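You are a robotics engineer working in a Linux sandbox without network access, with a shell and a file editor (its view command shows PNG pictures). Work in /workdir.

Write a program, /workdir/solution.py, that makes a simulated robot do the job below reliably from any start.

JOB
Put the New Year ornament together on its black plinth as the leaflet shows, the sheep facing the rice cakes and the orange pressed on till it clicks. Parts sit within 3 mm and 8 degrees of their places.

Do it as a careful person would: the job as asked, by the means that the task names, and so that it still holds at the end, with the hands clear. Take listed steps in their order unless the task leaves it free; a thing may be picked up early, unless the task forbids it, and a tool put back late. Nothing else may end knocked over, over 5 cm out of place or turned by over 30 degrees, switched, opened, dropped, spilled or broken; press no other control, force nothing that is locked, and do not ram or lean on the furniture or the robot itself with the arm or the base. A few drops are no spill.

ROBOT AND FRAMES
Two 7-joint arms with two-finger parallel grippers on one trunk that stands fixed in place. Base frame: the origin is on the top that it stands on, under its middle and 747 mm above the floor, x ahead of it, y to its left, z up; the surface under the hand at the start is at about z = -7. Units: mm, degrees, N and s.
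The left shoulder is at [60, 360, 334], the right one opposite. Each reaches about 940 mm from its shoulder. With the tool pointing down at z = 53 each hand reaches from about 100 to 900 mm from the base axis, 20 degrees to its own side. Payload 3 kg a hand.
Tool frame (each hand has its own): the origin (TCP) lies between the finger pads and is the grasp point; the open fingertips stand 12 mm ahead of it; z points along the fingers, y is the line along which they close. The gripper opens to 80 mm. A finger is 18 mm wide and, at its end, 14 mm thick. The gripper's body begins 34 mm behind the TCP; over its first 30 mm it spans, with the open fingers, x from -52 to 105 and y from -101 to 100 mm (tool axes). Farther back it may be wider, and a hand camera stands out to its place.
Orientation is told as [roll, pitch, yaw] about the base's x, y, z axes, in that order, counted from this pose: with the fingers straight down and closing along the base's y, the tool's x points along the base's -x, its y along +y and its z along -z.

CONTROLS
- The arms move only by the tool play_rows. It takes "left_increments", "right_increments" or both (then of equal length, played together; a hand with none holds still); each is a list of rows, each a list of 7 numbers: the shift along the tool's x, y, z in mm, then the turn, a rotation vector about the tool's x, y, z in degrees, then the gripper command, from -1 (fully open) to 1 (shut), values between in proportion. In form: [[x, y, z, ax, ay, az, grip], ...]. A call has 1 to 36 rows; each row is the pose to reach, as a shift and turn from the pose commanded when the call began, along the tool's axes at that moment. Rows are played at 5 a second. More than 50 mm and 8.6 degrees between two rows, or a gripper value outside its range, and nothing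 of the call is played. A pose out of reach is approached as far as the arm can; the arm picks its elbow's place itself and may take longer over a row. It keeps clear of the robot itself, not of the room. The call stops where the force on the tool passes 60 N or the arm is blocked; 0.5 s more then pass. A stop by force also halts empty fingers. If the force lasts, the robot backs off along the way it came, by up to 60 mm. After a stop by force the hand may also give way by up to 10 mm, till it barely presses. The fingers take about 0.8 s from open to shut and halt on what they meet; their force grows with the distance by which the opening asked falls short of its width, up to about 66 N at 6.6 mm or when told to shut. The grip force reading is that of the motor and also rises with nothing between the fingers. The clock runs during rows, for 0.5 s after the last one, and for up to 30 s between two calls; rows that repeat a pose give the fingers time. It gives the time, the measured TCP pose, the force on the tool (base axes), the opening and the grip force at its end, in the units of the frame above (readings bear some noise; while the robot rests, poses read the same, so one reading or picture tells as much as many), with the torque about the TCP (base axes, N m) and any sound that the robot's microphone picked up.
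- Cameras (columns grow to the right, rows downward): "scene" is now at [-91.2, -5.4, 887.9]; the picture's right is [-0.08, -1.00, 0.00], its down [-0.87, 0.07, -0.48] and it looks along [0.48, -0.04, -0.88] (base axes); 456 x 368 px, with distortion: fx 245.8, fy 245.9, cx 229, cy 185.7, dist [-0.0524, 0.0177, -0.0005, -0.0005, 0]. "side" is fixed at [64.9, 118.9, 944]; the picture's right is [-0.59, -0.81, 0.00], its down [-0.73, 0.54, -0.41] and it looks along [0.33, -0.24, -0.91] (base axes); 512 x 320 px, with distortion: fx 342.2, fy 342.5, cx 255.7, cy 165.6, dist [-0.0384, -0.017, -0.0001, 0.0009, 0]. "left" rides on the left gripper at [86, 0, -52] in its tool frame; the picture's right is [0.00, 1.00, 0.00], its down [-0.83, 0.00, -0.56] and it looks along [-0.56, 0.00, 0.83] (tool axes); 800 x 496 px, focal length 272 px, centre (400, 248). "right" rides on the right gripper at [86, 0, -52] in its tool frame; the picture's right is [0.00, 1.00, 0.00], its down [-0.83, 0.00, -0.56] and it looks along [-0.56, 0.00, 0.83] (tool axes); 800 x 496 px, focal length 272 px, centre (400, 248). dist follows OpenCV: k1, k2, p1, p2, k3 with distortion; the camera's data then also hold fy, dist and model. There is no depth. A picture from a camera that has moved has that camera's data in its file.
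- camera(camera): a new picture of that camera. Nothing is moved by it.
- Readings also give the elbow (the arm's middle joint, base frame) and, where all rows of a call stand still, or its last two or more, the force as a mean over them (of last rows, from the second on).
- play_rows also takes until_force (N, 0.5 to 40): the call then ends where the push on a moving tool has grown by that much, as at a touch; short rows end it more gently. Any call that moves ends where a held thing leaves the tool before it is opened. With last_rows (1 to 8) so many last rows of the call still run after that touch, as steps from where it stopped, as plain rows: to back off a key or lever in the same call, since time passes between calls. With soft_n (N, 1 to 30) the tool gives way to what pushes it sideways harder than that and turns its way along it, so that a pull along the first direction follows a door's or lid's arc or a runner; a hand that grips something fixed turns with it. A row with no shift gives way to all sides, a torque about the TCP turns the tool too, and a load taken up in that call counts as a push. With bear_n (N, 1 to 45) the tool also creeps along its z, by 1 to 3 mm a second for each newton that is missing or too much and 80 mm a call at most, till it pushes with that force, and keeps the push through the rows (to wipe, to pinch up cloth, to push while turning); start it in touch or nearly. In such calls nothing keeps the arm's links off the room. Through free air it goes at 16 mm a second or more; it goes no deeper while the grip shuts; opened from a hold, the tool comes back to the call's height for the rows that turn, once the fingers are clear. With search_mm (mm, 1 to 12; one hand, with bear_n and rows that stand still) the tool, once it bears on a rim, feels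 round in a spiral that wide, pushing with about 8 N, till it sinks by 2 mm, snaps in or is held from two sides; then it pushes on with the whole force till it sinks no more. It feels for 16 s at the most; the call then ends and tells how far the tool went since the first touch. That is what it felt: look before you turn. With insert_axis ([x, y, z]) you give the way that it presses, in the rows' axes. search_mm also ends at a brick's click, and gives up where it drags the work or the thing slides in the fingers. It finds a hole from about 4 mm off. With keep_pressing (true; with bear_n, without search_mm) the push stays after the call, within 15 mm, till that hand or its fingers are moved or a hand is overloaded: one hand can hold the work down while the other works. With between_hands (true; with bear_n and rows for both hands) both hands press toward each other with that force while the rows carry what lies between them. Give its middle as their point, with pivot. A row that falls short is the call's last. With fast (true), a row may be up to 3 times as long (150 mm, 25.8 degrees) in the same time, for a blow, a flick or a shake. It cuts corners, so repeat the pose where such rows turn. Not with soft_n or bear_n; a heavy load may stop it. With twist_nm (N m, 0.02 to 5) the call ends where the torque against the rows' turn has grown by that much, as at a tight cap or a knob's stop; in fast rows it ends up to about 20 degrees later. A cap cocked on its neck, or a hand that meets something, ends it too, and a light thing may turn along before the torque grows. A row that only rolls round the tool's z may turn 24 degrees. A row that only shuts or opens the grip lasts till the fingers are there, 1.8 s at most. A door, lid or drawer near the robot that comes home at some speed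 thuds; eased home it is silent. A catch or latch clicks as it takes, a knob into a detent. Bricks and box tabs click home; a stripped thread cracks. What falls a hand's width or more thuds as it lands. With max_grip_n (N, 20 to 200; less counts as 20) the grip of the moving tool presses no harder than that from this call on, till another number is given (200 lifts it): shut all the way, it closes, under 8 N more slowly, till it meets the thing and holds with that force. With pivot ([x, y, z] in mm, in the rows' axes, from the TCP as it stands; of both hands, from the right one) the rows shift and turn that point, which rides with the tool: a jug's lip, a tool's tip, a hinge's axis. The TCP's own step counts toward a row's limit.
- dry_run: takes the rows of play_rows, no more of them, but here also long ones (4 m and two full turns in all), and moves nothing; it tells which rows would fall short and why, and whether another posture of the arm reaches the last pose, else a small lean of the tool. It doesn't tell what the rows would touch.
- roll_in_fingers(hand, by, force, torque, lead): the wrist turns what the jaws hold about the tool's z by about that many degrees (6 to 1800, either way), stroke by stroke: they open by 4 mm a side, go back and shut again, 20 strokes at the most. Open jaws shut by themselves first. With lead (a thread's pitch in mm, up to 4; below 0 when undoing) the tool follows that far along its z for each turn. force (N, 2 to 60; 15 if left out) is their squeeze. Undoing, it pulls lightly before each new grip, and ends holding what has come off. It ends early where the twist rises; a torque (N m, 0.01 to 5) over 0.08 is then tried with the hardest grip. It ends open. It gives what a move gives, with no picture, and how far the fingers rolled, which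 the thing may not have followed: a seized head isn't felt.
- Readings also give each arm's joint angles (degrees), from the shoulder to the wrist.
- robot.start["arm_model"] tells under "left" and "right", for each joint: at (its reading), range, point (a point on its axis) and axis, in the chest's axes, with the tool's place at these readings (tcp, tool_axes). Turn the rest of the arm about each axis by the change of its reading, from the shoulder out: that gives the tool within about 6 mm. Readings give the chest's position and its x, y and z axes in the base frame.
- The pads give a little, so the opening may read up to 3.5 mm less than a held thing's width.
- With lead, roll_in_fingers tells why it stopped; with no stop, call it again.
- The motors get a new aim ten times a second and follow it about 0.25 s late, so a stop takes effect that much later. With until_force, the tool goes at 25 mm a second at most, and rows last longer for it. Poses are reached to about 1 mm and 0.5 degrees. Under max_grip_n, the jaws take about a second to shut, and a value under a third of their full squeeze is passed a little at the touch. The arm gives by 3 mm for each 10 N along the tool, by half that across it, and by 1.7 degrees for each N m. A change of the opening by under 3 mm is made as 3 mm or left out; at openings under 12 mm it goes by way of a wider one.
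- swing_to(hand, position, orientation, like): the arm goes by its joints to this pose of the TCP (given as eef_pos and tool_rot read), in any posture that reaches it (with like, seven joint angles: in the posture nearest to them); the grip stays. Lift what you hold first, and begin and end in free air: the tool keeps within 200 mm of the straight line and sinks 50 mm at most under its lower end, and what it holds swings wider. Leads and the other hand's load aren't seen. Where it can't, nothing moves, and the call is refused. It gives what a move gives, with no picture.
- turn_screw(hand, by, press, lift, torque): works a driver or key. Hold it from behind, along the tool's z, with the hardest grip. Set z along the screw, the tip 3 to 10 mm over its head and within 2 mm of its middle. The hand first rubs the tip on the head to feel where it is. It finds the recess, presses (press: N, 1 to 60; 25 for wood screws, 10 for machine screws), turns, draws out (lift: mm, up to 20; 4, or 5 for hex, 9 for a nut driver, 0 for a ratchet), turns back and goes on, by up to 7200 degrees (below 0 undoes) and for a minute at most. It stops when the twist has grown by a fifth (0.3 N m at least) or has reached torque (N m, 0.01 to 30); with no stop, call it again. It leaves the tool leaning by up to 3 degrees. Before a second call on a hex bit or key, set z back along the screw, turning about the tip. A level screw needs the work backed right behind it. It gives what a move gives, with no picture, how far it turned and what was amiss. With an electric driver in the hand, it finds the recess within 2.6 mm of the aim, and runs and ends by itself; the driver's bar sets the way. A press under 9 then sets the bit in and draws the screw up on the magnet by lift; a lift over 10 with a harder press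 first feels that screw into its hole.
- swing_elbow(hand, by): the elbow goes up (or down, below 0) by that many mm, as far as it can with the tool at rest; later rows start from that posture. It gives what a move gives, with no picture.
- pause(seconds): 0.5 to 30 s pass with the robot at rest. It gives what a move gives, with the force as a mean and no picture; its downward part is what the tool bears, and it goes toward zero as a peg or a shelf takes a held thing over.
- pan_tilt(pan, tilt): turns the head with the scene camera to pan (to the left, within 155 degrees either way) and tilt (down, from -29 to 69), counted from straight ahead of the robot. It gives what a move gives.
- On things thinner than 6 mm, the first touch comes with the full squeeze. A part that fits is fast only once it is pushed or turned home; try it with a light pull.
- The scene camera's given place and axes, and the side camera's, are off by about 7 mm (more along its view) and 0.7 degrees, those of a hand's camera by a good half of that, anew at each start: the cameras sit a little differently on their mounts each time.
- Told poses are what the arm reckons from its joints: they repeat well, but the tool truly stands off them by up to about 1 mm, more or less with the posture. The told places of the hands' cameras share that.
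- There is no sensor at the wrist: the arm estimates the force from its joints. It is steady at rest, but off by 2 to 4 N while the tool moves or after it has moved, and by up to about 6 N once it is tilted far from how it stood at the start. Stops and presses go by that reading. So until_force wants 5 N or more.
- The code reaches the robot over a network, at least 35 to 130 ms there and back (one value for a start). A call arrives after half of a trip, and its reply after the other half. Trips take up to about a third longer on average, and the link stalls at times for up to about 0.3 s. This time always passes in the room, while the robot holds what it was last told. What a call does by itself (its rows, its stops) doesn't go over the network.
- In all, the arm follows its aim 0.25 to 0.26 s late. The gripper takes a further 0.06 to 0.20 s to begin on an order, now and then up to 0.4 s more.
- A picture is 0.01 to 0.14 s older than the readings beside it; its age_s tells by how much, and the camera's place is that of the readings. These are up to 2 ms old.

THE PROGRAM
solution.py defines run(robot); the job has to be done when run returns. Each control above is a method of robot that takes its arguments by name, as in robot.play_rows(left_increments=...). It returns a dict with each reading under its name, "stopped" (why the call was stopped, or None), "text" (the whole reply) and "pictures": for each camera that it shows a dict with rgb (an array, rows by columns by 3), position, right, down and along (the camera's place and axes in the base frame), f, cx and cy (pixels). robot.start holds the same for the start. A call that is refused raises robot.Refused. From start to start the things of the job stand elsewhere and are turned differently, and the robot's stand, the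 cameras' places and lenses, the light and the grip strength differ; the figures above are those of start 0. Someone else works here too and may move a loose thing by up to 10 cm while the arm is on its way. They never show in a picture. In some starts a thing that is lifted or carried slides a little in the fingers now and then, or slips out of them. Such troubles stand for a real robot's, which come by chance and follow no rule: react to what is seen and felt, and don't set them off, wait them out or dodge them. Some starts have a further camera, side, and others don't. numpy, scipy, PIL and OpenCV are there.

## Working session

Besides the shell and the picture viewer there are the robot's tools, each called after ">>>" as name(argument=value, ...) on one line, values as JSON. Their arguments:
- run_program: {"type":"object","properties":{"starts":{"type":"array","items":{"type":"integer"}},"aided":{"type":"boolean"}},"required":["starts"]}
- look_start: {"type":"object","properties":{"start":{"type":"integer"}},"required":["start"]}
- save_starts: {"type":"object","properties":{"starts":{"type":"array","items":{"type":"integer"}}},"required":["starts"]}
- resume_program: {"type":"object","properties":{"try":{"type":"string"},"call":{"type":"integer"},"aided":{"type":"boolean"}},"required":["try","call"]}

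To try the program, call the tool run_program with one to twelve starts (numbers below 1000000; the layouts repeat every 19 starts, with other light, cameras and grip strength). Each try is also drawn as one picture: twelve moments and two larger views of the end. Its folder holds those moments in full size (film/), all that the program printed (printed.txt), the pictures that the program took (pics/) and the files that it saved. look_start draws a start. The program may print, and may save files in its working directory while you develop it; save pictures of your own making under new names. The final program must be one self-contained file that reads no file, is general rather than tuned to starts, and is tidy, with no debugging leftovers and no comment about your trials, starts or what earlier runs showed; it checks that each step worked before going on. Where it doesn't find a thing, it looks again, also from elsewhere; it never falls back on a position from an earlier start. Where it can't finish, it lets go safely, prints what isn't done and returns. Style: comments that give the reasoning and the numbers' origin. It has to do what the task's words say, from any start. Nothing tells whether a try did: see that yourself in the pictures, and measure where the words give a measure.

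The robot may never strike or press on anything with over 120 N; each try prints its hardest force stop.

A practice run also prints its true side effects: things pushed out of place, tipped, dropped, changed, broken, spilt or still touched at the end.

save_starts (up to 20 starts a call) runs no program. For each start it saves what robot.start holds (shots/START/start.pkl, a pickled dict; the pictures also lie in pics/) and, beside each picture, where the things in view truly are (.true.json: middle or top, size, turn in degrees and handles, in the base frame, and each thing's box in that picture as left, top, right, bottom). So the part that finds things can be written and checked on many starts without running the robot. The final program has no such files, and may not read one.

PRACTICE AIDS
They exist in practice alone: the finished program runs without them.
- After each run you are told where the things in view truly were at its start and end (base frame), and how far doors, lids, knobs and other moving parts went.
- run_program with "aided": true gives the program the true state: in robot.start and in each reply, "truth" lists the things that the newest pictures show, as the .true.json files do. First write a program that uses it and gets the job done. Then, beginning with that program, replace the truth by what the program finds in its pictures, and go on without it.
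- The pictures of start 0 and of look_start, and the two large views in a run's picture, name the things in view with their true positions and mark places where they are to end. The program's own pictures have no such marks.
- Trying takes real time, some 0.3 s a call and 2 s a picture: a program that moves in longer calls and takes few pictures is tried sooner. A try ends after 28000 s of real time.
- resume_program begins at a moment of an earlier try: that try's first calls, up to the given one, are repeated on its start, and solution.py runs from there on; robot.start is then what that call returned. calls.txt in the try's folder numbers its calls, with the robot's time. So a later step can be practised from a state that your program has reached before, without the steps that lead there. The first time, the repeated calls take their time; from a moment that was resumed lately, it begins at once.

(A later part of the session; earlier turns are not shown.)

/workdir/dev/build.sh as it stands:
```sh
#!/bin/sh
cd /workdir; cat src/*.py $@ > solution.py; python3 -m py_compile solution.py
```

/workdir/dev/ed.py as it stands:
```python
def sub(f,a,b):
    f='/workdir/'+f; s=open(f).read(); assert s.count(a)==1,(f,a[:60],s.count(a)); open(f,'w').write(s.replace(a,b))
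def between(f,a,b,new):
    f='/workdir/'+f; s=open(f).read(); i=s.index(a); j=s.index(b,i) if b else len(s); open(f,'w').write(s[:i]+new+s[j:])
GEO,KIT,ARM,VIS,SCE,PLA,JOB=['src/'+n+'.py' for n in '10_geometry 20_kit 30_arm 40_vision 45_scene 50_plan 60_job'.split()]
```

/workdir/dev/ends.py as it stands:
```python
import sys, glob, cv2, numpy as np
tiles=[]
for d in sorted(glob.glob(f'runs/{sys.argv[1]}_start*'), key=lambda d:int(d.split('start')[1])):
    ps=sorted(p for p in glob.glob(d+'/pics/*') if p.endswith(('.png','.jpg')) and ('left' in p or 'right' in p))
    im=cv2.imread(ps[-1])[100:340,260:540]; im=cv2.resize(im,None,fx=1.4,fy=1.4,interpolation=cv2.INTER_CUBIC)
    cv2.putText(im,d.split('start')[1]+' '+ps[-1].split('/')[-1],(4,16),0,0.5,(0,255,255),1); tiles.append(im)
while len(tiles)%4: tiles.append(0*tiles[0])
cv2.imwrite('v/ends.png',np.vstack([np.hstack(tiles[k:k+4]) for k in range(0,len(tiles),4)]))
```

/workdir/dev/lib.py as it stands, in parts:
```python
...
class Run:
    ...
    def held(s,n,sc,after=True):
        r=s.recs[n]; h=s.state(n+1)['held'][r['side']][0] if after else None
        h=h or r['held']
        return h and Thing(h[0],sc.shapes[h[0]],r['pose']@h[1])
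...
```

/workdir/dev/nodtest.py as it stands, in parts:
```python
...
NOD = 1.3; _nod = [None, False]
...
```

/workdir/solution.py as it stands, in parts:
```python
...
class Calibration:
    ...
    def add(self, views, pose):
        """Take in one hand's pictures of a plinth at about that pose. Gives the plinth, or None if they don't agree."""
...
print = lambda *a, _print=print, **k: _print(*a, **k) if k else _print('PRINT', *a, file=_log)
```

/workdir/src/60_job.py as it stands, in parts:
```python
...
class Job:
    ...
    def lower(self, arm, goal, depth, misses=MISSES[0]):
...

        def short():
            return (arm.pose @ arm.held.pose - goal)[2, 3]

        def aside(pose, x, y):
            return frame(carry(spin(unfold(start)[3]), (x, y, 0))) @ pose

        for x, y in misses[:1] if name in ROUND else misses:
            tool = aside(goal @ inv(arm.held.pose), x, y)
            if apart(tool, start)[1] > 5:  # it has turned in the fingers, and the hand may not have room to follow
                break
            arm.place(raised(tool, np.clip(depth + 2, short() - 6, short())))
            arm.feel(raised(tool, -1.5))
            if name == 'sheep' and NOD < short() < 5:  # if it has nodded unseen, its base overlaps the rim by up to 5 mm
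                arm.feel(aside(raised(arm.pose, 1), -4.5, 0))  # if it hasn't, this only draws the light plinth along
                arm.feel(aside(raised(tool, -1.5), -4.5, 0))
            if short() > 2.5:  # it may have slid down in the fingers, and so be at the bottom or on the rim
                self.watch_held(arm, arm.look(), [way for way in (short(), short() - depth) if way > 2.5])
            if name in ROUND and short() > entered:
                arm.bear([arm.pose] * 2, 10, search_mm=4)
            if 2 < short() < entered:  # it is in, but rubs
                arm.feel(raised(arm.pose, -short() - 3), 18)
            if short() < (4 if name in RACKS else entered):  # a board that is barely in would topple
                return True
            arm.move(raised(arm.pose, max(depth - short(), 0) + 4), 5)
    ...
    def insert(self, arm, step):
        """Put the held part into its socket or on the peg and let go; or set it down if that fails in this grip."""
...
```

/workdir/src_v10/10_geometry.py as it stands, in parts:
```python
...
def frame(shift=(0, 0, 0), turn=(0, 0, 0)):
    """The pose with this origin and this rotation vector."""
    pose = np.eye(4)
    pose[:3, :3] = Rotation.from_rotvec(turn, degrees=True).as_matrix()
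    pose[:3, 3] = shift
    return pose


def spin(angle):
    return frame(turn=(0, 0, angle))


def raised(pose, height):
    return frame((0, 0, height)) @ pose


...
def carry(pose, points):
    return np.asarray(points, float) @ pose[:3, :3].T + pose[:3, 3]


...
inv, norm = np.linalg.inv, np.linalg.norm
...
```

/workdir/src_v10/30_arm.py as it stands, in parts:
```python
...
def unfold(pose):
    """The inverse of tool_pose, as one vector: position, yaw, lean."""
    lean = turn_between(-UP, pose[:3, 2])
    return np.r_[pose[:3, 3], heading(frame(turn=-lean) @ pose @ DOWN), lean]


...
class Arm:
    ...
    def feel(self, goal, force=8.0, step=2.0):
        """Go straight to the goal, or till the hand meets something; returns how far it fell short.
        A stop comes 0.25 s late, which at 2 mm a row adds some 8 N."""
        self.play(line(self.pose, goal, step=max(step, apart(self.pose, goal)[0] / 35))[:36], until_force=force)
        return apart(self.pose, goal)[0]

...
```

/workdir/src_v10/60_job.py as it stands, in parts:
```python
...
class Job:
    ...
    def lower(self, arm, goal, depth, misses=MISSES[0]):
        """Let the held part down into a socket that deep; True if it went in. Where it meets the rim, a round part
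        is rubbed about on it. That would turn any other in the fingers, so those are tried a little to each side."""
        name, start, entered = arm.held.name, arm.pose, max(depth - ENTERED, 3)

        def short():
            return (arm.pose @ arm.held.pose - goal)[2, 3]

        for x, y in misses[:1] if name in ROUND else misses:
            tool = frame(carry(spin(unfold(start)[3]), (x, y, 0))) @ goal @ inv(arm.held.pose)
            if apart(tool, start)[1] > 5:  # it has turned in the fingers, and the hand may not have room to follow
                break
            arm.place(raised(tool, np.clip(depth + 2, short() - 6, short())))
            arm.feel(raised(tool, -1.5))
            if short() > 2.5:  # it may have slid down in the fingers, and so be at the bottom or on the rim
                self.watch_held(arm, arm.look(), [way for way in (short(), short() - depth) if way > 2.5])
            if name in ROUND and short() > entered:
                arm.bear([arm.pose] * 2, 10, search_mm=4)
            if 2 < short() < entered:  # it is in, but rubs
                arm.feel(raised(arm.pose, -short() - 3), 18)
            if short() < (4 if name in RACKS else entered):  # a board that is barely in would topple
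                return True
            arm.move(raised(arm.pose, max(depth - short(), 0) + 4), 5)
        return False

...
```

```bash
cd /workdir && cat > /tmp/e.py <<'EOF'
import sys; sys.path.insert(0,'dev')
from ed import *
sub(JOB,"""        def aside(pose, x, y):
            return frame(carry(spin(unfold(start)[3]), (x, y, 0))) @ pose

""","")
sub(JOB,"tool = aside(goal @ inv(arm.held.pose), x, y)","tool = frame(carry(spin(unfold(start)[3]), (x, y, 0))) @ goal @ inv(arm.held.pose)")
sub(JOB,"""            if name == 'sheep' and NOD < short() < 5:  # if it has nodded unseen, its base overlaps the rim by up to 5 mm
                arm.feel(aside(raised(arm.pose, 1), -4.5, 0))  # if it hasn't, this only draws the light plinth along
                arm.feel(aside(raised(tool, -1.5), -4.5, 0))
""","")
EOF
python /tmp/e.py; grep -n NOD src/*; awk '$1>=411 && $1<=462' runs/053_start124/trace.txt | cut -c1-220 | head -70
```

```text
 411  140      > verify sheep (view95)
 411  140        = watch_plinth view95 sheep -> 0.71 plinth[267.1 -76.4  -8.2   0.    0.  -79.2]
 411  140        = misfit sheep view95 -> [   0.     0.1   -0.   -18.9  -30.2 -176.5    0. ] 
 411  140  TRIAL 5 9
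 411  140  > do sheep
 416  140    > take sheep[ 242.4 -160.6   11.8    0.     0.   -79.2] Pick(left [ 71. -30.   0. 137.   0.  73.  -8.] grip[ 3.8  0.  29.8  0.   0.  15.  -0. ] w21.9)
 418  140      = recheck (view96) -> () 
 420  140      settle sheep (view97) 0.54 [ 0.07  0.12 -0.02 -0.    0.01  0.13]
 422  140      settle sheep (view97, view98) 0.51 [ 0.26  0.09  0.26 -0.01 -0.03  0.06]
 424  141      play l 9 [-0.6 -0.7 24.5 -0.2 -0.2 -0.1  0.2] {'until_force': 8.0} | pos [243.4, -164.8, 42.0] F [1.0, 1.8, -0.2] gap 32.5 0.0 |  
 424  141      = feel [ 243.2 -164.5   41.8  -79.2   14.7    2.8   -0. ] -> 0.37 
 425  141      play l 2 [ 0.  0. -0.  0. -0. -0.  1.] {'max_grip_n': 20} | pos [243.5, -165.0, 42.2] F [1.2, 1.9, 0.0] gap 21.7 20.9 |  
 426  141      play l 2 [ 0.  0.  0.  0. -0. -0.  1.] {'max_grip_n': 200} | pos [243.5, -165.0, 42.2] F [1.1, 1.8, -0.1] gap 21.5 32.9 |  
 428  141        fit fitted sheep 1 0.47 [ 0.3  0.3 -0.1  0.   0.1  0.3]
 428  141        fit fitted sheep 8 0.30 [-1.3  0.2  2.3  0.4 -0.8  0.5]
 428  142        fit fitted sheep 16 0.48 [ 0.5  0.3 -0.2 -0.  -0.   0.3]
 428  142        fit fitted sheep 12 0.36 [-1.4  0.1  0.6  0.5 -7.4  1.5]
 428  142      = watch_held left view99 -> 0.47 [ 4.61 -0.26 29.99  0.29  0.03 14.56 -0.  ]
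 428  142    = fetch sheep[ 242.4 -160.6   11.8    0.     0.   -79.2] ((2.40, [ 242.5 -160.5   14.4  100.8  -31.   163.1    0. ])) -> True 
 428  142    > insert left sheep
 432  142      = recheck (view100) -> () 
 433  142      = bring left ((2.40, [ 242.5 -160.5   14.4  100.8  -31.   163.1    0. ])) -> [ 242.5 -160.5   14.4  100.8  -31.   163.1    0. ] 
 433  142      > aim left sheep [ 242.5 -160.5   14.4  100.8  -31.   163.1    0. ]
 434  142        = watch_plinth view101 sheep -> 0.77 plinth[266.9 -76.2  -8.3   0.    0.  -79.3]
 435  142        play l 5 [-3.  -4.6 17.7  0.2  0.1 -0.1  1. ] {'until_force': 8.0} | pos [235.5, -165.6, 57.1] F [0.6, -0.1, -1.4] gap 21.5 33.4 |  
 435  142        = feel [ 235.8 -166.2   56.3  -77.8   12.1  -11.9    0. ] -> 1.05 
 436  143        = watch_plinth view102 sheep -> 0.77 plinth[267.  -76.   -8.6   0.    0.  -79.2]
 436  143      < aim -> [ 242.5 -160.2   14.   100.8  -31.   163.1    0. ] 
 436  143      > lower left [ 242.5 -160.2   14.   100.8  -31.   163.1    0. ] 7.00 [7]
 437  143        play l 2 [-1.4 -0.9  4.8  0.1  0.1 -0.1  1. ] {'until_force': 10} | pos [236.8, -166.0, 51.3] F [0.3, -0.4, -1.4] gap 21.5 33.1 |  
 437  143        = feel [ 236.  -166.1   52.1  -77.8   12.1  -11.9    0. ] 10 -> 1.13 
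 438  143        play l 1 [ 0.2 -0.6 -0.9 -0.3 -0.2  0.2  1. ] {'until_force': 10} | pos [235.5, -166.2, 52.3] F [0.6, -0.4, -0.9] gap 21.5 33.9 |  
 438  143        = feel [ 236.  -166.1   52.1  -77.8   12.1  -11.9    0. ] 10 -> 0.53 
 439  143        play l 1 [-0.   0.4  0.4  0.2 -0.2 -0.   1. ] {'until_force': 10} | pos [236.5, -166.2, 52.3] F [2.0, -0.4, -1.4] gap 21.5 33.6 |  
 439  143        = feel [ 236.  -166.1   52.1  -77.8   12.1  -11.9    0. ] 10 -> 0.60 
 440  143        play l 6 [-1.5 -3.1 10.2  0.1 -0.2 -0.   1. ] {'until_force': 8.0} | pos [236.1, -166.5, 49.8] F [1.2, -0.2, -0.3] gap 21.5 33.8 | the force on the tool changed by as much as w 
 440  143        = feel [ 236.  -166.1   41.5  -77.8   12.1  -11.9    0. ] -> 8.26 
 443  143        play l 1 [ 1.  -0.8  1.8 -0.2  0.2 -0.   1. ] {'until_force': 10} | pos [234.8, -164.7, 52.2] F [1.1, -1.1, -1.4] gap 21.5 33.8 |  
 443  143        = feel [ 235.7 -164.9   52.1  -77.8   12.1  -11.9    0. ] 10 -> 0.95 
 444  143        play l 1 [-0.4  0.8  0.3  0.1 -0.2 -0.   1. ] {'until_force': 10} | pos [236.2, -164.9, 52.3] F [1.3, -0.1, -0.4] gap 21.5 33.1 |  
 444  143        = feel [ 235.7 -164.9   52.1  -77.8   12.1  -11.9    0. ] 10 -> 0.55 
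 445  143        play l 1 [ 0.1 -0.5  0.1 -0.2  0.3  0.1  1. ] {'until_force': 10} | pos [236.0, -164.9, 52.0] F [-0.1, 0.0, -0.7] gap 21.5 33.9 |  
 445  143        = feel [ 235.7 -164.9   52.1  -77.8   12.1  -11.9    0. ] 10 -> 0.29 
 446  143        play l 6 [-1.7 -2.8  9.9  0.1 -0.2 -0.   1. ] {'until_force': 8.0} | pos [236.3, -165.3, 45.0] F [-0.2, 1.1, -1.7] gap 21.5 33.8 | the force on the tool changed by as much as w 
 446  143        = feel [ 235.7 -164.9   41.5  -77.8   12.1  -11.9    0. ] -> 3.52 
 447  143        play l 3 [-0.9 -1.2  4.8  0.  -0.  -0.   1. ] {'until_force': 18} | pos [236.1, -165.2, 45.0] F [1.8, 3.3, 10.9] gap 21.5 33.3 |  
 447  143        = feel [ 236.3 -165.3   40.   -77.7   12.7  -11.8    0. ] 18 -> 5.02 
 447  143      < lower -> True 
 448  143      play l 2 [ 0.   0.   0.   0.   0.  -0.   0.2] {} | pos [236.0, -165.2, 44.9] F [-0.4, -0.3, -0.7] gap 32.5 0.1 |  
 449  143      MISS left [-0.3 -1.7  4.2  0.2 -0.5 -0. ] [ 80.1  26.2  -3.5 117.  -17.7  47.3  12.3]
 451  143      > verify sheep (view104)
 451  143        = watch_plinth view104 sheep -> 0.76 plinth[266.8 -77.   -8.7   0.    0.  -79.2]
 451  143        = misfit sheep view104 -> [   0.3    3.3    3.8  178.6 -160.7    5.1    0. ] 
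 452  143        = way_to left [213.8 -87.1 167.   10.8   0.   -0.    0. ] -> (([ 221.6 -180.1  143.8  -77.8   12.5  -12.2    0. ], [ 221.6 -180.1  176.5  -77.8   12.5  -12.2    0. ]), [14], ([213.8 -87.1 167.   10.8   0
 456  143        = look_at left [266.8 -77.   43.3] -> view105 
 456  143        = recheck (view105) -> () 
 456  143        = watch_plinth view105 sheep -> 0.78 plinth[266.9 -77.1  -8.7   0.    0.  -79.1]
 456  143        = misfit sheep view105 -> [   0.3    3.3    3.5  175.4 -161.1    8.7    0. ] 
 456  143        = way_to left [ 249.2 -128.2  167.    70.9    0.    -0.     0. ] -> None 
 456  144        = way_to left [ 230.8 -181.1  250.    70.9    0.    -0.     0. ] -> None 
 456  144        = look_at left [266.9 -77.1  43.4] -> None 
 457  144        = way_to left [231.5 -36.3 167.  -49.1   0.   -0.    0. ] -> (([214.2 -86.  176.5  10.8   0.2   0.2  -0. ]), [8], ([231.5 -36.3 167.  -49.1   0.   -0.    0. ])) 
 461  144        = look_at left [266.9 -77.1  43.4] -> view106 
 461  144        = recheck (view106) -> () 
 461  144        = watch_plinth view106 sheep -> 0.77 plinth[266.7 -76.9  -8.6   0.    0.  -79.2]
 461  144        = misfit sheep view106 -> [   0.1    2.7    4.1  172.5 -161.    12.7    0. ] 
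 461  145        ! verify the sheep does not sit in its place
 461  145      ! insert the sheep does not sit in its place
 461  145    > look_round
 462  145      = way_to left [273.7  23.2 220.6   0.    0.   34.   -0. ] -> (([231.5 -36.8 176.5 -48.8  -0.2  -0.1   0. ]), [11], ()) 
```

```bash
cd /workdir && sed -n 520,650p src/60_job.py; grep -n "sheep" src/20_kit.py src/45_scene.py src/50_plan.py | cut -c1-200
```

```text
    def set_down(self, arm, goal, depth):
        """Lower the held part to a resting place right under it and let go; False if something is in the way."""
        scene, part = self.scene, arm.held.at(goal)
        arm.feel(raised(goal @ inv(arm.held.pose), depth + 6), step=4)
        if not self.lower(arm, goal, depth):
            if not arm.holds_by_end():
                return False
            arm.feel(raised(arm.pose, -8))  # it hangs lower than it seemed
        self.let_go(arm)
        score, seen = scene.pin_down(part, [arm.look()], scene.others())
        if score > FOUND and goal[2, 2] > 0.95:
            scene.loose.append(seen)
        else:  # it may have rolled or toppled
            self.unsure = True
        return True

    def put_down(self, arm, seat, goals=None):
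        """Carry the held part to one of the goals and set it down, or else wherever this grip allows."""
        scene, depth = self.scene, RACK_DEPTH * self.scene.scale
        anywhere = Planner(scene).waypoints(arm.held.at(arm.pose @ arm.held.pose), seat)
        for goals in itertools.chain([goals] if goals else [], anywhere):
            goal = self.bring(arm, goals, depth)
            if goal is not None:
                view = arm.look()
                self.watch_held(arm, view)
                for tray in scene.trays:
                    if tray.name == arm.held.name + ' tray':  # a rack has to be hit to a millimetre
                        seen = scene.grounded(scene.pin_down(tray, [view], scene.others(tray), 4)[1])
                        goal, tray.pose = seen.pose @ inv(tray.pose) @ goal, seen.pose
                if self.set_down(arm, goal, depth):
                    return
        raise Trouble(f'there is no place to set the {arm.held.name} down')

    # ---- the steps

    def is_done(self, step):
        amiss = {'screen': self.leaning, 'orange': not self.clicked}.get(step.name)
        return step in self.scene.placed and not (amiss and self.touches[step] < 4)

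    def advance(self, step, attempt):
        """Do the next thing that a step needs: find its part, get it and its seat within reach, put it in, or touch it up."""
        scene, arm, seat = self.scene, self.busy, self.scene.seat(step)
        if step in scene.placed:
            self.touches[step] += 1
            return self.straighten(step) if step.name == 'screen' else self.press_from_above(step)
        if arm and arm.held:
            self.mishaps += 1
            return self.insert(arm, step) if arm.held.name == step.name and self.mishaps < 4 else self.put_down(arm, seat)
        parts = [part for part in scene.loose if part.name == step.name]
        for part in parts:
            if self.fetch(part, scene.goals(step), step.depth * scene.scale):
                return self.insert(self.busy, step)
        if parts and not self.slid and (shift := plinth_shift(scene, self.arms, parts[0], step)).any():
            return self.slide_plinth(shift)
        for part in parts:
            for other, goals in Planner(scene, part).detours(self.arms, part, step):
                if self.fetch(other, goals, RACK_DEPTH * scene.scale, askew=True):
                    return self.put_down(self.busy, seat, goals)
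        if not any(self.draw_out(part, step) for part in parts):
            scene.loose = [part for part in scene.loose if part not in parts]  # they may have been seen wrongly
            self.search_table(attempt)

    def do(self, step):
        """One step of the leaflet, taken up again from how things are after any mishap."""
        self.tried = []
        for attempt in range(TRIES):
            try:
                if self.unsure:
                    self.look_round()
                self.advance(step, attempt)
            except (Trouble, self.robot.Refused) as trouble:
                print(f'{step.name}: {trouble}')
                self.unsure = True
            if self.is_done(step):
                return
        raise Trouble(f'the {step.name} could not be put in its place')

    def inspect(self):
        """See that no later step has upset an earlier one; True if all is well. The clicked orange holds the cakes."""
        views = list(itertools.islice(filter(None, map(self.front_view, (35, -35, 0, 70, -70))), 2))
        self.recheck(views)
        for step in STEPS:
            if step.name not in ROUND:
                self.verify(step, views, yaw=6.5)  # several pictures tell it more closely than one
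        return all(map(self.is_done, STEPS))

    def assemble(self):
        self.survey()
        for _ in range(5):
            for step in STEPS:
                if not self.is_done(step):
                    self.do(step)
            try:
                if self.inspect():
                    return
            except (Trouble, self.robot.Refused) as trouble:
                print(f'Inspection: {trouble}')
                self.unsure = True
        raise Trouble('the ornament did not pass the inspection')

    def finish(self):
        """Leave with empty hands, clear of the work."""
        arm = self.busy
        try:
            if arm and arm.held:
                self.put_down(arm, self.scene.plinth.pose)
        except Trouble:
            if arm.held:
                arm.feel(raised(arm.pose, self.scene.table - arm.pose[2, 3]))
                self.let_go(arm)
        self.park()


def run(robot):
    job, faults = Job(robot), []
    for stage in job.assemble, job.finish:
        try:
            stage()
        except Exception as error:  # whatever it was, the hands have to let go safely
            faults.append(str(error))
    faults += [f'the {step.name} is not in its place' for step in STEPS if step not in job.scene.placed]
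    if not job.clicked:
        faults.append('the orange was not heard to click')
    print('Not done: ' + '; '.join(faults) if faults else 'The ornament is together.')
src/20_kit.py:57:    'sheep': [('black', box(15.7, 10.7, (0, 8))), ('white', lump((1.2, 0, 20.7), (16.7, 11.3, 11.1), 0.49)),
src/20_kit.py:76:         'sheep': [(0, 0, 0), *ON_SIDE, (0, 165, 0)]}
src/20_kit.py:86:         Step('orange', (0, -12, 94), PEG - 94), Step('sign', (-78, -40, SLAB), 12), Step('sheep', (78, -40, SLAB), 7)]
src/20_kit.py:97:           'sheep': [((2, 0, 23), (0, 180), 0), ((0, 0, 27), (90, 270), 0.5),
src/45_scene.py:55:        if step.name == 'sheep':
src/45_scene.py:57:            # to 14 degrees, the sheep's base still fits its shallow socket, and falls back into it.
src/50_plan.py:167:        leans at first, and fully only when they come to the top. With askew, the jaws may also come at the sheep
src/50_plan.py:176:        if askew and part.name == 'sheep':
src/50_plan.py:242:                    # So near the table, the hand can't lean far enough to turn a sheep from its side on to its foot.
src/50_plan.py:243:                    # It need not: the sheep rights itself from up to 30 degrees.
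src/50_plan.py:244:                    if part.name == 'sheep' and rest[2, 2] > 0.99 and norm(axis) > 0.5:
```

```bash
cd /workdir && dev/build.sh && rm -rf src_v11 && cp -r src src_v11 && cp solution.py dev/solution_v11.py && python -c "
import ast,builtins,sys
src=open('solution.py').read(); t=ast.parse(src)
ns={}; exec(src,ns)
# names that are read but never bound anywhere
bound=set(dir(builtins))|set(ns)
for n in ast.walk(t):
    if isinstance(n,ast.Name) and not isinstance(n.ctx,ast.Load): bound.add(n.id)
    elif isinstance(n,ast.arg): bound.add(n.arg)
    elif isinstance(n,(ast.FunctionDef,ast.ClassDef)): bound.add(n.name)
    elif isinstance(n,ast.ExceptHandler) and n.name: bound.add(n.name)
print('unbound',{n.id for n in ast.walk(t) if isinstance(n,ast.Name)}-bound)
print(len(src.splitlines()),'lines; longest',max(map(len,src.splitlines())))
"; grep -nE "open\(|pickle|truth|start [0-9]|runs/|dev/" solution.py
```

```text
unbound set()
2098 lines; longest 139
```

>>> run_program(starts=[141,142,143,144,145,146,147,148,149,150,151,152], aided=false)

```text
start 141: the program ran to its end; ended at 744 s after 450 calls; force stops 0; side effects: none; picture: runs/054_start141/film.png
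truly, at the start (base frame, mm): ornament plinth middle [285.0, 75.0, 42.0], turned -159.0 degrees; large rice cake middle [354.0, 273.0, 10.0], turned -106.0 degrees; small rice cake middle [224.0, -152.0, 8.0], turned -99.0 degrees; gold screen middle [321.0, -231.0, 53.0], turned -99.0 degrees; bamboo decoration middle [433.0, 329.0, 37.0], turned -157.0 degrees; bamboo decoration middle [272.0, -228.0, 37.0], turned 168.0 degrees; greeting sign middle [440.0, 248.0, 29.0], turned -106.0 degrees; clay sheep middle [186.0, -242.0, 18.0], turned 71.0 degrees; wooden orange middle [350.0, 380.0, 10.0], turned 35.0 degrees; ornament leaflet middle [572.0, 70.0, 126.0], turned -104.0 degrees; blue t-shirt middle [603.0, 525.0, 5.0], its own corners (two of the hem, then the upper outer ends) [[725.0, 517.0, 5.0], [708.0, 453.0, 2.0], [613.0, 447.0, 3.0], [652.0, 587.0, 5.0]], the middle of its top edge [724.0, 494.0, 1.0], 27% lying open; rice cake board middle [405.0, 297.0, 5.0], turned -106.0 degrees; gold screen board middle [264.0, -202.0, 5.0], turned -99.0 degrees
truly, at the end (base frame, mm): ornament plinth middle [282.0, 74.0, 42.0], turned -160.0 degrees; large rice cake middle [278.0, 84.0, 53.0], turned -54.0 degrees; small rice cake middle [278.0, 84.0, 73.0], turned 71.0 degrees; gold screen middle [299.0, 26.0, 66.0], turned -160.0 degrees; bamboo decoration middle [363.0, 78.0, 50.0], turned -158.0 degrees; bamboo decoration middle [216.0, 24.0, 50.0], turned -159.0 degrees; greeting sign middle [338.0, 134.0, 42.0], turned -160.0 degrees; clay sheep middle [202.0, 85.0, 31.0], turned -160.0 degrees; wooden orange middle [278.0, 85.0, 94.0], turned 35.0 degrees
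The ornament is together.

start 142: the program ran to its end; ended at 696 s after 430 calls; force stops 0; side effects: none; picture: runs/054_start142/film.png
truly, at the start (base frame, mm): ornament plinth middle [251.0, -52.0, 47.0], turned 103.0 degrees; large rice cake middle [281.0, 172.0, 13.0], turned -90.0 degrees; small rice cake middle [264.0, -238.0, 12.0], turned -95.0 degrees; gold screen middle [370.0, -312.0, 59.0], turned -95.0 degrees; bamboo decoration middle [345.0, 248.0, 42.0], turned -9.0 degrees; bamboo decoration middle [236.0, -386.0, 36.0], turned -136.0 degrees; greeting sign middle [374.0, 172.0, 34.0], turned -90.0 degrees; clay sheep middle [333.0, -251.0, 22.0], turned -133.0 degrees; wooden orange middle [402.0, 251.0, 14.0], turned 45.0 degrees; ornament leaflet middle [544.0, -40.0, 129.0], turned -90.0 degrees; blue t-shirt middle [453.0, 466.0, 7.0], its own corners (two of the hem, then the upper outer ends) [[573.0, 489.0, 8.0], [573.0, 422.0, 5.0], [481.0, 393.0, 6.0], [485.0, 538.0, 8.0]], the middle of its top edge [577.0, 466.0, 4.0], 27% lying open; yuzu soap middle [652.0, 469.0, 9.0], turned -90.0 degrees; rice cake board middle [325.0, 211.0, 8.0], turned -90.0 degrees; gold screen board middle [309.0, -286.0, 8.0], turned -95.0 degrees
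truly, at the end (base frame, mm): ornament plinth middle [250.0, -51.0, 47.0], turned 103.0 degrees; large rice cake middle [262.0, -49.0, 59.0], turned 22.0 degrees; small rice cake middle [262.0, -49.0, 79.0], turned 160.0 degrees; gold screen middle [199.0, -64.0, 72.0], turned 103.0 degrees; bamboo decoration middle [244.0, -136.0, 55.0], turned 104.0 degrees; bamboo decoration middle [207.0, 22.0, 55.0], turned 103.0 degrees; greeting sign middle [306.0, -117.0, 47.0], turned 103.0 degrees; clay sheep middle [272.0, 30.0, 36.0], turned 103.0 degrees; wooden orange middle [262.0, -49.0, 101.0], turned 41.0 degrees
The ornament is together.

start 143: the program ran to its end; ended at 611 s after 384 calls; force stops 0; side effects: none; picture: runs/054_start143/film.png
truly, at the start (base frame, mm): ornament plinth middle [225.0, -92.0, 43.0], turned -77.0 degrees; large rice cake middle [249.0, 115.0, 9.0], turned -66.0 degrees; small rice cake middle [299.0, -319.0, 7.0], turned -53.0 degrees; gold screen middle [430.0, -302.0, 55.0], turned -53.0 degrees; bamboo decoration middle [178.0, 89.0, 32.0], turned -77.0 degrees; bamboo decoration middle [442.0, -403.0, 32.0], turned -78.0 degrees; greeting sign middle [336.0, 154.0, 29.0], turned -66.0 degrees; clay sheep middle [369.0, -347.0, 17.0], turned 68.0 degrees; wooden orange middle [187.0, 197.0, 9.0], turned -166.0 degrees; ornament leaflet middle [542.0, -27.0, 124.0], turned -78.0 degrees; gold screen board middle [366.0, -325.0, 3.0], turned -53.0 degrees; yuzu soap middle [535.0, 494.0, 11.0], turned -78.0 degrees
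truly, at the end (base frame, mm): ornament plinth middle [223.0, -91.0, 43.0], turned -77.0 degrees; large rice cake middle [211.0, -94.0, 55.0], turned -99.0 degrees; small rice cake middle [211.0, -94.0, 76.0], turned 157.0 degrees; gold screen middle [276.0, -78.0, 69.0], turned -77.0 degrees; bamboo decoration middle [230.0, -4.0, 52.0], turned -78.0 degrees; bamboo decoration middle [267.0, -166.0, 52.0], turned -77.0 degrees; greeting sign middle [167.0, -24.0, 43.0], turned -77.0 degrees; clay sheep middle [201.0, -173.0, 31.0], turned -77.0 degrees; wooden orange middle [212.0, -94.0, 98.0], turned 100.0 degrees
The ornament is together.

start 144: the program ran to its end; ended at 661 s after 409 calls; force stops 0; side effects: none; picture: runs/054_start144/film.png
truly, at the start (base frame, mm): 
truly, at the end (base frame, mm): ornament plinth middle [280.0, -54.0, 43.0], turned 83.0 degrees; large rice cake middle [291.0, -56.0, 54.0], turned 157.0 degrees; small rice cake middle [292.0, -56.0, 74.0], turned 139.0 degrees; gold screen middle [228.0, -48.0, 67.0], turned 83.0 degrees; bamboo decoration middle [245.0, -132.0, 51.0], turned 84.0 degrees; bamboo decoration middle [265.0, 29.0, 51.0], turned 83.0 degrees; greeting sign middle [309.0, -135.0, 43.0], turned 83.0 degrees; clay sheep middle [327.0, 13.0, 31.0], turned 83.0 degrees; wooden orange middle [291.0, -56.0, 96.0], turned 3.0 degrees
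The ornament is together.

start 145: the program ran to its end; ended at 1084 s after 760 calls; force stops 0; side effects: none; picture: runs/054_start145/film.png
truly, at the start (base frame, mm): ornament plinth middle [260.0, -5.0, 44.0], turned -127.0 degrees; large rice cake middle [229.0, 200.0, 11.0], turned -97.0 degrees; small rice cake middle [270.0, -232.0, 9.0], turned -100.0 degrees; gold screen middle [369.0, -313.0, 56.0], turned -100.0 degrees; bamboo decoration middle [162.0, 259.0, 33.0], turned -146.0 degrees; bamboo decoration middle [329.0, -332.0, 39.0], turned -26.0 degrees; greeting sign middle [321.0, 189.0, 31.0], turned -97.0 degrees; clay sheep middle [201.0, -202.0, 13.0], turned -44.0 degrees; wooden orange middle [356.0, 328.0, 6.0], turned 24.0 degrees; ornament leaflet middle [518.0, 4.0, 127.0], turned -85.0 degrees; blue t-shirt middle [380.0, 499.0, 5.0], its own corners (two of the hem, then the upper outer ends) [[497.0, 533.0, 5.0], [503.0, 467.0, 2.0], [415.0, 429.0, 3.0], [405.0, 574.0, 5.0]], the middle of its top edge [504.0, 511.0, 1.0], 27% lying open; yuzu soap middle [578.0, 521.0, 6.0], turned -85.0 degrees; gold screen board middle [310.0, -283.0, 6.0], turned -100.0 degrees; rice cake board middle [277.0, 234.0, 6.0], turned -97.0 degrees
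truly, at the end (base frame, mm): ornament plinth middle [259.0, -5.0, 44.0], turned -128.0 degrees; large rice cake middle [249.0, 2.0, 56.0], turned -95.0 degrees; small rice cake middle [249.0, 1.0, 76.0], turned -71.0 degrees; gold screen middle [300.0, -38.0, 69.0], turned -127.0 degrees; bamboo decoration middle [230.0, -85.0, 52.0], turned -128.0 degrees; bamboo decoration middle [328.0, 43.0, 52.0], turned -128.0 degrees; greeting sign middle [274.0, 79.0, 44.0], turned -127.0 degrees; clay sheep middle [184.0, -39.0, 33.0], turned -128.0 degrees; wooden orange middle [250.0, 2.0, 97.0], turned 74.0 degrees
screen: the screen does not sit in its place
screen: the screen would not go in from this grip
The ornament is together.

start 146: the program ran to its end; ended at 668 s after 422 calls; force stops 0; side effects: none; picture: runs/054_start146/film.png
truly, at the start (base frame, mm): ornament plinth middle [299.0, -70.0, 44.0], turned -145.0 degrees; large rice cake middle [293.0, 112.0, 10.0], turned -89.0 degrees; small rice cake middle [294.0, -326.0, 8.0], turned -95.0 degrees; gold screen middle [402.0, -399.0, 56.0], turned -95.0 degrees; bamboo decoration middle [331.0, 275.0, 33.0], turned 3.0 degrees; bamboo decoration middle [398.0, -225.0, 33.0], turned 62.0 degrees; greeting sign middle [388.0, 114.0, 30.0], turned -89.0 degrees; clay sheep middle [268.0, -406.0, 18.0], turned -171.0 degrees; wooden orange middle [397.0, 190.0, 10.0], turned -105.0 degrees; ornament leaflet middle [565.0, -67.0, 125.0], turned -88.0 degrees; yuzu soap middle [658.0, 437.0, 4.0], turned -89.0 degrees; blue t-shirt middle [459.0, 430.0, 4.0], its own corners (two of the hem, then the upper outer ends) [[579.0, 455.0, 4.0], [580.0, 389.0, 1.0], [489.0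, 357.0, 2.0], [490.0, 503.0, 4.0]], the middle of its top edge [584.0, 433.0, 0.0], 27% lying open; gold screen board middle [339.0, -374.0, 5.0], turned -95.0 degrees; rice cake board middle [337.0, 153.0, 5.0], turned -89.0 degrees
truly, at the end (base frame, mm): ornament plinth middle [303.0, -67.0, 44.0], turned -145.0 degrees; large rice cake middle [296.0, -57.0, 56.0], turned -163.0 degrees; small rice cake middle [296.0, -58.0, 76.0], turned -14.0 degrees; gold screen middle [334.0, -111.0, 69.0], turned -145.0 degrees; bamboo decoration middle [251.0, -136.0, 52.0], turned -145.0 degrees; bamboo decoration middle [385.0, -40.0, 52.0], turned -143.0 degrees; greeting sign middle [343.0, 10.0, 44.0], turned -145.0 degrees; clay sheep middle [219.0, -77.0, 32.0], turned -145.0 degrees; wooden orange middle [296.0, -57.0, 98.0], turned -27.0 degrees
The ornament is together.

start 147: the program ran to its end; ended at 616 s after 404 calls; force stops 0; side effects: none; picture: runs/054_start147/film.png
truly, at the start (base frame, mm): 
truly, at the end (base frame, mm): ornament plinth middle [265.0, -15.0, 44.0], turned -177.0 degrees; large rice cake middle [265.0, -4.0, 55.0], turned -100.0 degrees; small rice cake middle [265.0, -4.0, 74.0], turned -110.0 degrees; gold screen middle [268.0, -65.0, 68.0], turned -177.0 degrees; bamboo decoration middle [343.0, -35.0, 52.0], turned -176.0 degrees; bamboo decoration middle [190.0, -43.0, 52.0], turned -177.0 degrees; greeting sign middle [335.0, 25.0, 44.0], turned -177.0 degrees; clay sheep middle [193.0, 18.0, 33.0], turned -177.0 degrees; wooden orange middle [264.0, -4.0, 95.0], turned -116.0 degrees
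The ornament is together.

start 148: the program ran to its end; ended at 580 s after 390 calls; force stops 0; side effects: none; picture: runs/054_start148/film.png
truly, at the start (base frame, mm): ornament plinth middle [273.0, 44.0, 50.0], turned -3.0 degrees; large rice cake middle [392.0, 205.0, 16.0], turned -1.0 degrees; small rice cake middle [304.0, -303.0, 14.0], turned -1.0 degrees; gold screen middle [370.0, -190.0, 61.0], turned -1.0 degrees; bamboo decoration middle [465.0, 285.0, 38.0], turned -149.0 degrees; bamboo decoration middle [455.0, -258.0, 38.0], turned -81.0 degrees; greeting sign middle [393.0, 299.0, 36.0], turned -1.0 degrees; clay sheep middle [232.0, -178.0, 18.0], turned -63.0 degrees; wooden orange middle [245.0, 309.0, 10.0], turned -76.0 degrees; ornament leaflet middle [575.0, 21.0, 131.0], turned -94.0 degrees; blue t-shirt middle [482.0, 507.0, 10.0], its own corners (two of the hem, then the upper outer ends) [[602.0, 529.0, 10.0], [601.0, 462.0, 7.0], [510.0, 433.0, 8.0], [515.0, 579.0, 10.0]], the middle of its top edge [606.0, 506.0, 6.0], 27% lying open; rice cake board middle [353.0, 250.0, 10.0], turned -1.0 degrees; yuzu soap middle [681.0, 508.0, 10.0], turned -91.0 degrees
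truly, at the end (base frame, mm): ornament plinth middle [271.0, 44.0, 50.0], turned -3.0 degrees; large rice cake middle [271.0, 31.0, 61.0], turned -27.0 degrees; small rice cake middle [271.0, 31.0, 82.0], turned -56.0 degrees; gold screen middle [273.0, 97.0, 75.0], turned -3.0 degrees; bamboo decoration middle [354.0, 66.0, 58.0], turned -3.0 degrees; bamboo decoration middle [190.0, 73.0, 58.0], turned -2.0 degrees; greeting sign middle [192.0, 8.0, 50.0], turned -2.0 degrees; clay sheep middle [344.0, 1.0, 38.0], turned -3.0 degrees; wooden orange middle [270.0, 32.0, 104.0], turned -147.0 degrees
The ornament is together.

start 149: the program ran to its end; ended at 767 s after 477 calls; force stops 0; side effects: none; picture: runs/054_start149/film.png
truly, at the start (base frame, mm): ornament plinth middle [285.0, 115.0, 41.0], turned 17.0 degrees; large rice cake middle [319.0, 306.0, 9.0], turned -108.0 degrees; small rice cake middle [212.0, -63.0, 7.0], turned -109.0 degrees; gold screen middle [294.0, -154.0, 51.0], turned -109.0 degrees; bamboo decoration middle [418.0, 443.0, 30.0], turned -96.0 degrees; bamboo decoration middle [176.0, -221.0, 30.0], turned 171.0 degrees; greeting sign middle [403.0, 279.0, 28.0], turned -108.0 degrees; clay sheep middle [253.0, -114.0, 17.0], turned -56.0 degrees; wooden orange middle [496.0, 344.0, 4.0], turned -174.0 degrees; ornament leaflet middle [543.0, 74.0, 125.0], turned -107.0 degrees; rice cake board middle [370.0, 328.0, 3.0], turned -108.0 degrees; blue t-shirt middle [570.0, 565.0, 3.0], its own corners (two of the hem, then the upper outer ends) [[692.0, 557.0, 4.0], [675.0, 493.0, 1.0], [580.0, 487.0, 2.0], [619.0, 627.0, 4.0]], the middle of its top edge [690.0, 535.0, 0.0], 27% lying open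; yuzu soap middle [764.0, 519.0, 5.0], turned -104.0 degrees
truly, at the end (base frame, mm): ornament plinth middle [287.0, 115.0, 41.0], turned 17.0 degrees; large rice cake middle [290.0, 105.0, 51.0], turned -176.0 degrees; small rice cake middle [290.0, 104.0, 71.0], turned 70.0 degrees; gold screen middle [273.0, 163.0, 64.0], turned 17.0 degrees; bamboo decoration middle [206.0, 117.0, 48.0], turned 17.0 degrees; bamboo decoration middle [354.0, 161.0, 48.0], turned 16.0 degrees; greeting sign middle [227.0, 58.0, 41.0], turned 17.0 degrees; clay sheep middle [364.0, 100.0, 30.0], turned 17.0 degrees; wooden orange middle [290.0, 104.0, 91.0], turned 137.0 degrees
bamboo: the bamboo is turned another way than it seemed
bamboo: the bamboo is turned another way than it seemed
The ornament is together.

start 150: the program ran to its end; ended at 654 s after 412 calls; force stops 0; side effects: none; picture: runs/054_start150/film.png
truly, at the start (base frame, mm): 
truly, at the end (base frame, mm): ornament plinth middle [309.0, -100.0, 46.0], turned 113.0 degrees; large rice cake middle [320.0, -95.0, 57.0], turned -174.0 degrees; small rice cake middle [320.0, -96.0, 77.0], turned 62.0 degrees; gold screen middle [261.0, -119.0, 70.0], turned 113.0 degrees; bamboo decoration middle [317.0, -183.0, 54.0], turned 115.0 degrees; bamboo decoration middle [255.0, -36.0, 54.0], turned 113.0 degrees; greeting sign middle [374.0, -154.0, 46.0], turned 113.0 degrees; clay sheep middle [318.0, -18.0, 34.0], turned 113.0 degrees; wooden orange middle [320.0, -95.0, 98.0], turned 115.0 degrees
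orange: the orange is not where it was
The ornament is together.

start 151: the program ran to its end; ended at 584 s after 401 calls; force stops 0; side effects: none; picture: runs/054_start151/film.png
truly, at the start (base frame, mm): ornament plinth middle [294.0, -125.0, 50.0], turned 103.0 degrees; large rice cake middle [265.0, 87.0, 17.0], turned -89.0 degrees; small rice cake middle [368.0, -344.0, 15.0], turned -85.0 degrees; gold screen middle [484.0, -396.0, 61.0], turned -85.0 degrees; bamboo decoration middle [194.0, 181.0, 39.0], turned 112.0 degrees; bamboo decoration middle [367.0, -399.0, 44.0], turned 140.0 degrees; greeting sign middle [357.0, 88.0, 36.0], turned -89.0 degrees; clay sheep middle [439.0, -443.0, 25.0], turned 31.0 degrees; wooden orange middle [301.0, 172.0, 17.0], turned 170.0 degrees; gold screen board middle [420.0, -382.0, 11.0], turned -85.0 degrees; ornament leaflet middle [577.0, -71.0, 132.0], turned -77.0 degrees; yuzu soap middle [569.0, 450.0, 29.0], turned 109.0 degrees; blue t-shirt middle [375.0, 403.0, 11.0], its own corners (two of the hem, then the upper outer ends) [[487.0, 452.0, 11.0], [502.0, 387.0, 8.0], [420.0, 338.0, 9.0], [391.0, 480.0, 11.0]], the middle of its top edge [497.0, 431.0, 7.0], 27% lying open; rice cake board middle [308.0, 126.0, 11.0], turned -89.0 degrees
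truly, at the end (base frame, mm): ornament plinth middle [295.0, -122.0, 50.0], turned 102.0 degrees; large rice cake middle [306.0, -120.0, 61.0], turned 15.0 degrees; small rice cake middle [306.0, -120.0, 81.0], turned -134.0 degrees; gold screen middle [244.0, -133.0, 75.0], turned 102.0 degrees; bamboo decoration middle [286.0, -205.0, 58.0], turned 102.0 degrees; bamboo decoration middle [254.0, -49.0, 58.0], turned 101.0 degrees; greeting sign middle [347.0, -188.0, 50.0], turned 101.0 degrees; clay sheep middle [318.0, -44.0, 38.0], turned 102.0 degrees; wooden orange middle [306.0, -120.0, 102.0], turned 99.0 degrees
bamboo: the bamboo slipped out of the fingers
The ornament is together.

start 152: the program ran to its end; ended at 609 s after 412 calls; force stops 0; side effects: none; picture: runs/054_start152/film.png
truly, at the start (base frame, mm): ornament plinth middle [352.0, -97.0, 42.0], turned 7.0 degrees; large rice cake middle [294.0, 104.0, 9.0], turned -81.0 degrees; small rice cake middle [356.0, -311.0, 8.0], turned -81.0 degrees; gold screen middle [472.0, -355.0, 53.0], turned -81.0 degrees; bamboo decoration middle [381.0, 53.0, 31.0], turned 26.0 degrees; bamboo decoration middle [520.0, -327.0, 31.0], turned -40.0 degrees; greeting sign middle [383.0, 118.0, 29.0], turned -81.0 degrees; clay sheep middle [448.0, -213.0, 12.0], turned -30.0 degrees; wooden orange middle [253.0, 240.0, 4.0], turned 164.0 degrees; ornament leaflet middle [593.0, -62.0, 126.0], turned -82.0 degrees; rice cake board middle [330.0, 148.0, 4.0], turned -81.0 degrees; gold screen board middle [409.0, -346.0, 4.0], turned -81.0 degrees; blue t-shirt middle [415.0, 420.0, 4.0], its own corners (two of the hem, then the upper outer ends) [[529.0, 462.0,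 4.0], [540.0, 397.0, 1.0], [455.0, 353.0, 2.0], [435.0, 497.0, 4.0]], the middle of its top edge [537.0, 441.0, 0.0], 27% lying open; yuzu soap middle [611.0, 456.0, 12.0], turned -81.0 degrees
truly, at the end (base frame, mm): ornament plinth middle [354.0, -98.0, 42.0], turned 7.0 degrees; large rice cake middle [356.0, -109.0, 53.0], turned 35.0 degrees; small rice cake middle [356.0, -109.0, 72.0], turned -43.0 degrees; gold screen middle [349.0, -47.0, 66.0], turned 7.0 degrees; bamboo decoration middle [274.0, -83.0, 50.0], turned 7.0 degrees; bamboo decoration middle [429.0, -64.0, 50.0], turned 6.0 degrees; greeting sign middle [286.0, -144.0, 42.0], turned 7.0 degrees; clay sheep middle [428.0, -127.0, 31.0], turned 7.0 degrees; wooden orange middle [355.0, -109.0, 93.0], turned 161.0 degrees
The ornament is together.
```

```bash
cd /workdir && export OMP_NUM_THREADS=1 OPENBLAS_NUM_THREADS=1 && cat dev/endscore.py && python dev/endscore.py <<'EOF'
141 282 74 42 -160 278 84 53 -54 278 84 73 71 299 26 66 -160 363 78 50 -158 216 24 50 -159 338 134 42 -160 202 85 31 -160 278 85 94 35
142 250 -51 47 103 262 -49 59 22 262 -49 79 160 199 -64 72 103 244 -136 55 104 207 22 55 103 306 -117 47 103 272 30 36 103 262 -49 101 41
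143 223 -91 43 -77 211 -94 55 -99 211 -94 76 157 276 -78 69 -77 230 -4 52 -78 267 -166 52 -77 167 -24 43 -77 201 -173 31 -77 212 -94 98 100
144 280 -54 43 83 291 -56 54 157 292 -56 74 139 228 -48 67 83 245 -132 51 84 265 29 51 83 309 -135 43 83 327 13 31 83 291 -56 96 3
145 259 -5 44 -128 249 2 56 -95 249 1 76 -71 300 -38 69 -127 230 -85 52 -128 328 43 52 -128 274 79 44 -127 184 -39 33 -128 250 2 97 74
146 303 -67 44 -145 296 -57 56 -163 296 -58 76 -14 334 -111 69 -145 251 -136 52 -145 385 -40 52 -143 343 10 44 -145 219 -77 32 -145 296 -57 98 -27
147 265 -15 44 -177 265 -4 55 -100 265 -4 74 -110 268 -65 68 -177 343 -35 52 -176 190 -43 52 -177 335 25 44 -177 193 18 33 -177 264 -4 95 -116
148 271 44 50 -3 271 31 61 -27 271 31 82 -56 273 97 75 -3 354 66 58 -3 190 73 58 -2 192 8 50 -2 344 1 38 -3 270 32 104 -147
149 287 115 41 17 290 105 51 -176 290 104 71 70 273 163 64 17 206 117 48 17 354 161 48 16 227 58 41 17 364 100 30 17 290 104 91 137
150 309 -100 46 113 320 -95 57 -174 320 -96 77 62 261 -119 70 113 317 -183 54 115 255 -36 54 113 374 -154 46 113 318 -18 34 113 320 -95 98 115
151 295 -122 50 102 306 -120 61 15 306 -120 81 -134 244 -133 75 102 286 -205 58 102 254 -49 58 101 347 -188 50 101 318 -44 38 102 306 -120 102 99
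152 354 -98 42 7 356 -109 53 35 356 -109 72 -43 349 -47 66 7 274 -83 50 7 429 -64 50 6 286 -144 42 7 428 -127 31 7 355 -109 93 161
EOF
python dev/ends.py 054; grep -ilE "snap|click" runs/054_start*/calls.txt | wc -l; for d in runs/054_start*; do echo -n "$d: "; grep -oE "heard[^|;]*" $d/calls.txt | sort | uniq -c | tr '\n' ' '; echo; done; head -5 runs/054_start151/calls.txt
```

```text
# stdin lines: start then 9 x (x y z yaw) in the order plinth, large, small, screen, bamboo, bamboo, sign, sheep, orange
import sys, numpy as np
names='lar sma scr bam bam sig she ora'.split()
for l in sys.stdin:
    if not l.strip(): continue
    v=l.replace(';',' ').split(); a=np.array(v[1:],float).reshape(9,4); p=a[0]; t=np.radians(p[3]); R=np.array([[np.cos(t),-np.sin(t)],[np.sin(t),np.cos(t)]])
    rel=np.c_[(a[1:,:2]-p[:2])@R,a[1:,2]-p[2]]
    g=np.array([(0,-12,63.5),(0,-12,84.5),(0,54,77.3),(83,26,60.2),(83,26,60.2),(-78,-40,51.8),(74.7,-40,39.9),(0,-12,106.2)])-(0,0,52)
    g[3:5,0]*=np.sign(rel[3:5,0]); s=(rel*g).sum()/(g*g).sum(); e=np.linalg.norm(rel-s*g,axis=1); y=(a[1:,3]-p[3]+180)%360-180
    print(v[0],'s=%.3f'%s,'worst %.1f mm (%s)'%(e.max(),names[e.argmax()]),'%.0f deg'%np.abs(y[2:7]).max(),'orange dz %.1f'%(rel-s*g)[7,2])
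141 s=0.945 worst 1.1 mm (bam) 2 deg orange dz 0.8
142 s=0.984 worst 1.3 mm (scr) 1 deg orange dz 0.7
143 s=1.004 worst 1.0 mm (scr) 1 deg orange dz 0.6
144 s=0.974 worst 1.0 mm (sig) 1 deg orange dz 0.2
145 s=0.974 worst 1.5 mm (sma) 1 deg orange dz 0.2
146 s=0.994 worst 0.9 mm (bam) 2 deg orange dz 0.1
147 s=0.927 worst 1.0 mm (she) 1 deg orange dz 0.8
148 s=0.991 worst 1.3 mm (lar) 1 deg orange dz 0.3
149 s=0.931 worst 1.6 mm (bam) 1 deg orange dz -0.5
150 s=0.963 worst 1.8 mm (she) 2 deg orange dz -0.2
151 s=0.961 worst 1.4 mm (sig) 1 deg orange dz -0.1
152 s=0.940 worst 1.4 mm (scr) 1 deg orange dz 0.1
0
runs/054_start141: 
runs/054_start142: 
runs/054_start143: 
runs/054_start144: 
runs/054_start145: 
runs/054_start146: 
runs/054_start147: 
runs/054_start148: 
runs/054_start149: 
runs/054_start150: 
runs/054_start151: 
runs/054_start152: 
1 1.3 s play_rows
2 2.3 s play_rows
3 5.0 s swing_to
4 8.3 s swing_to
5 11.1 s swing_to
```

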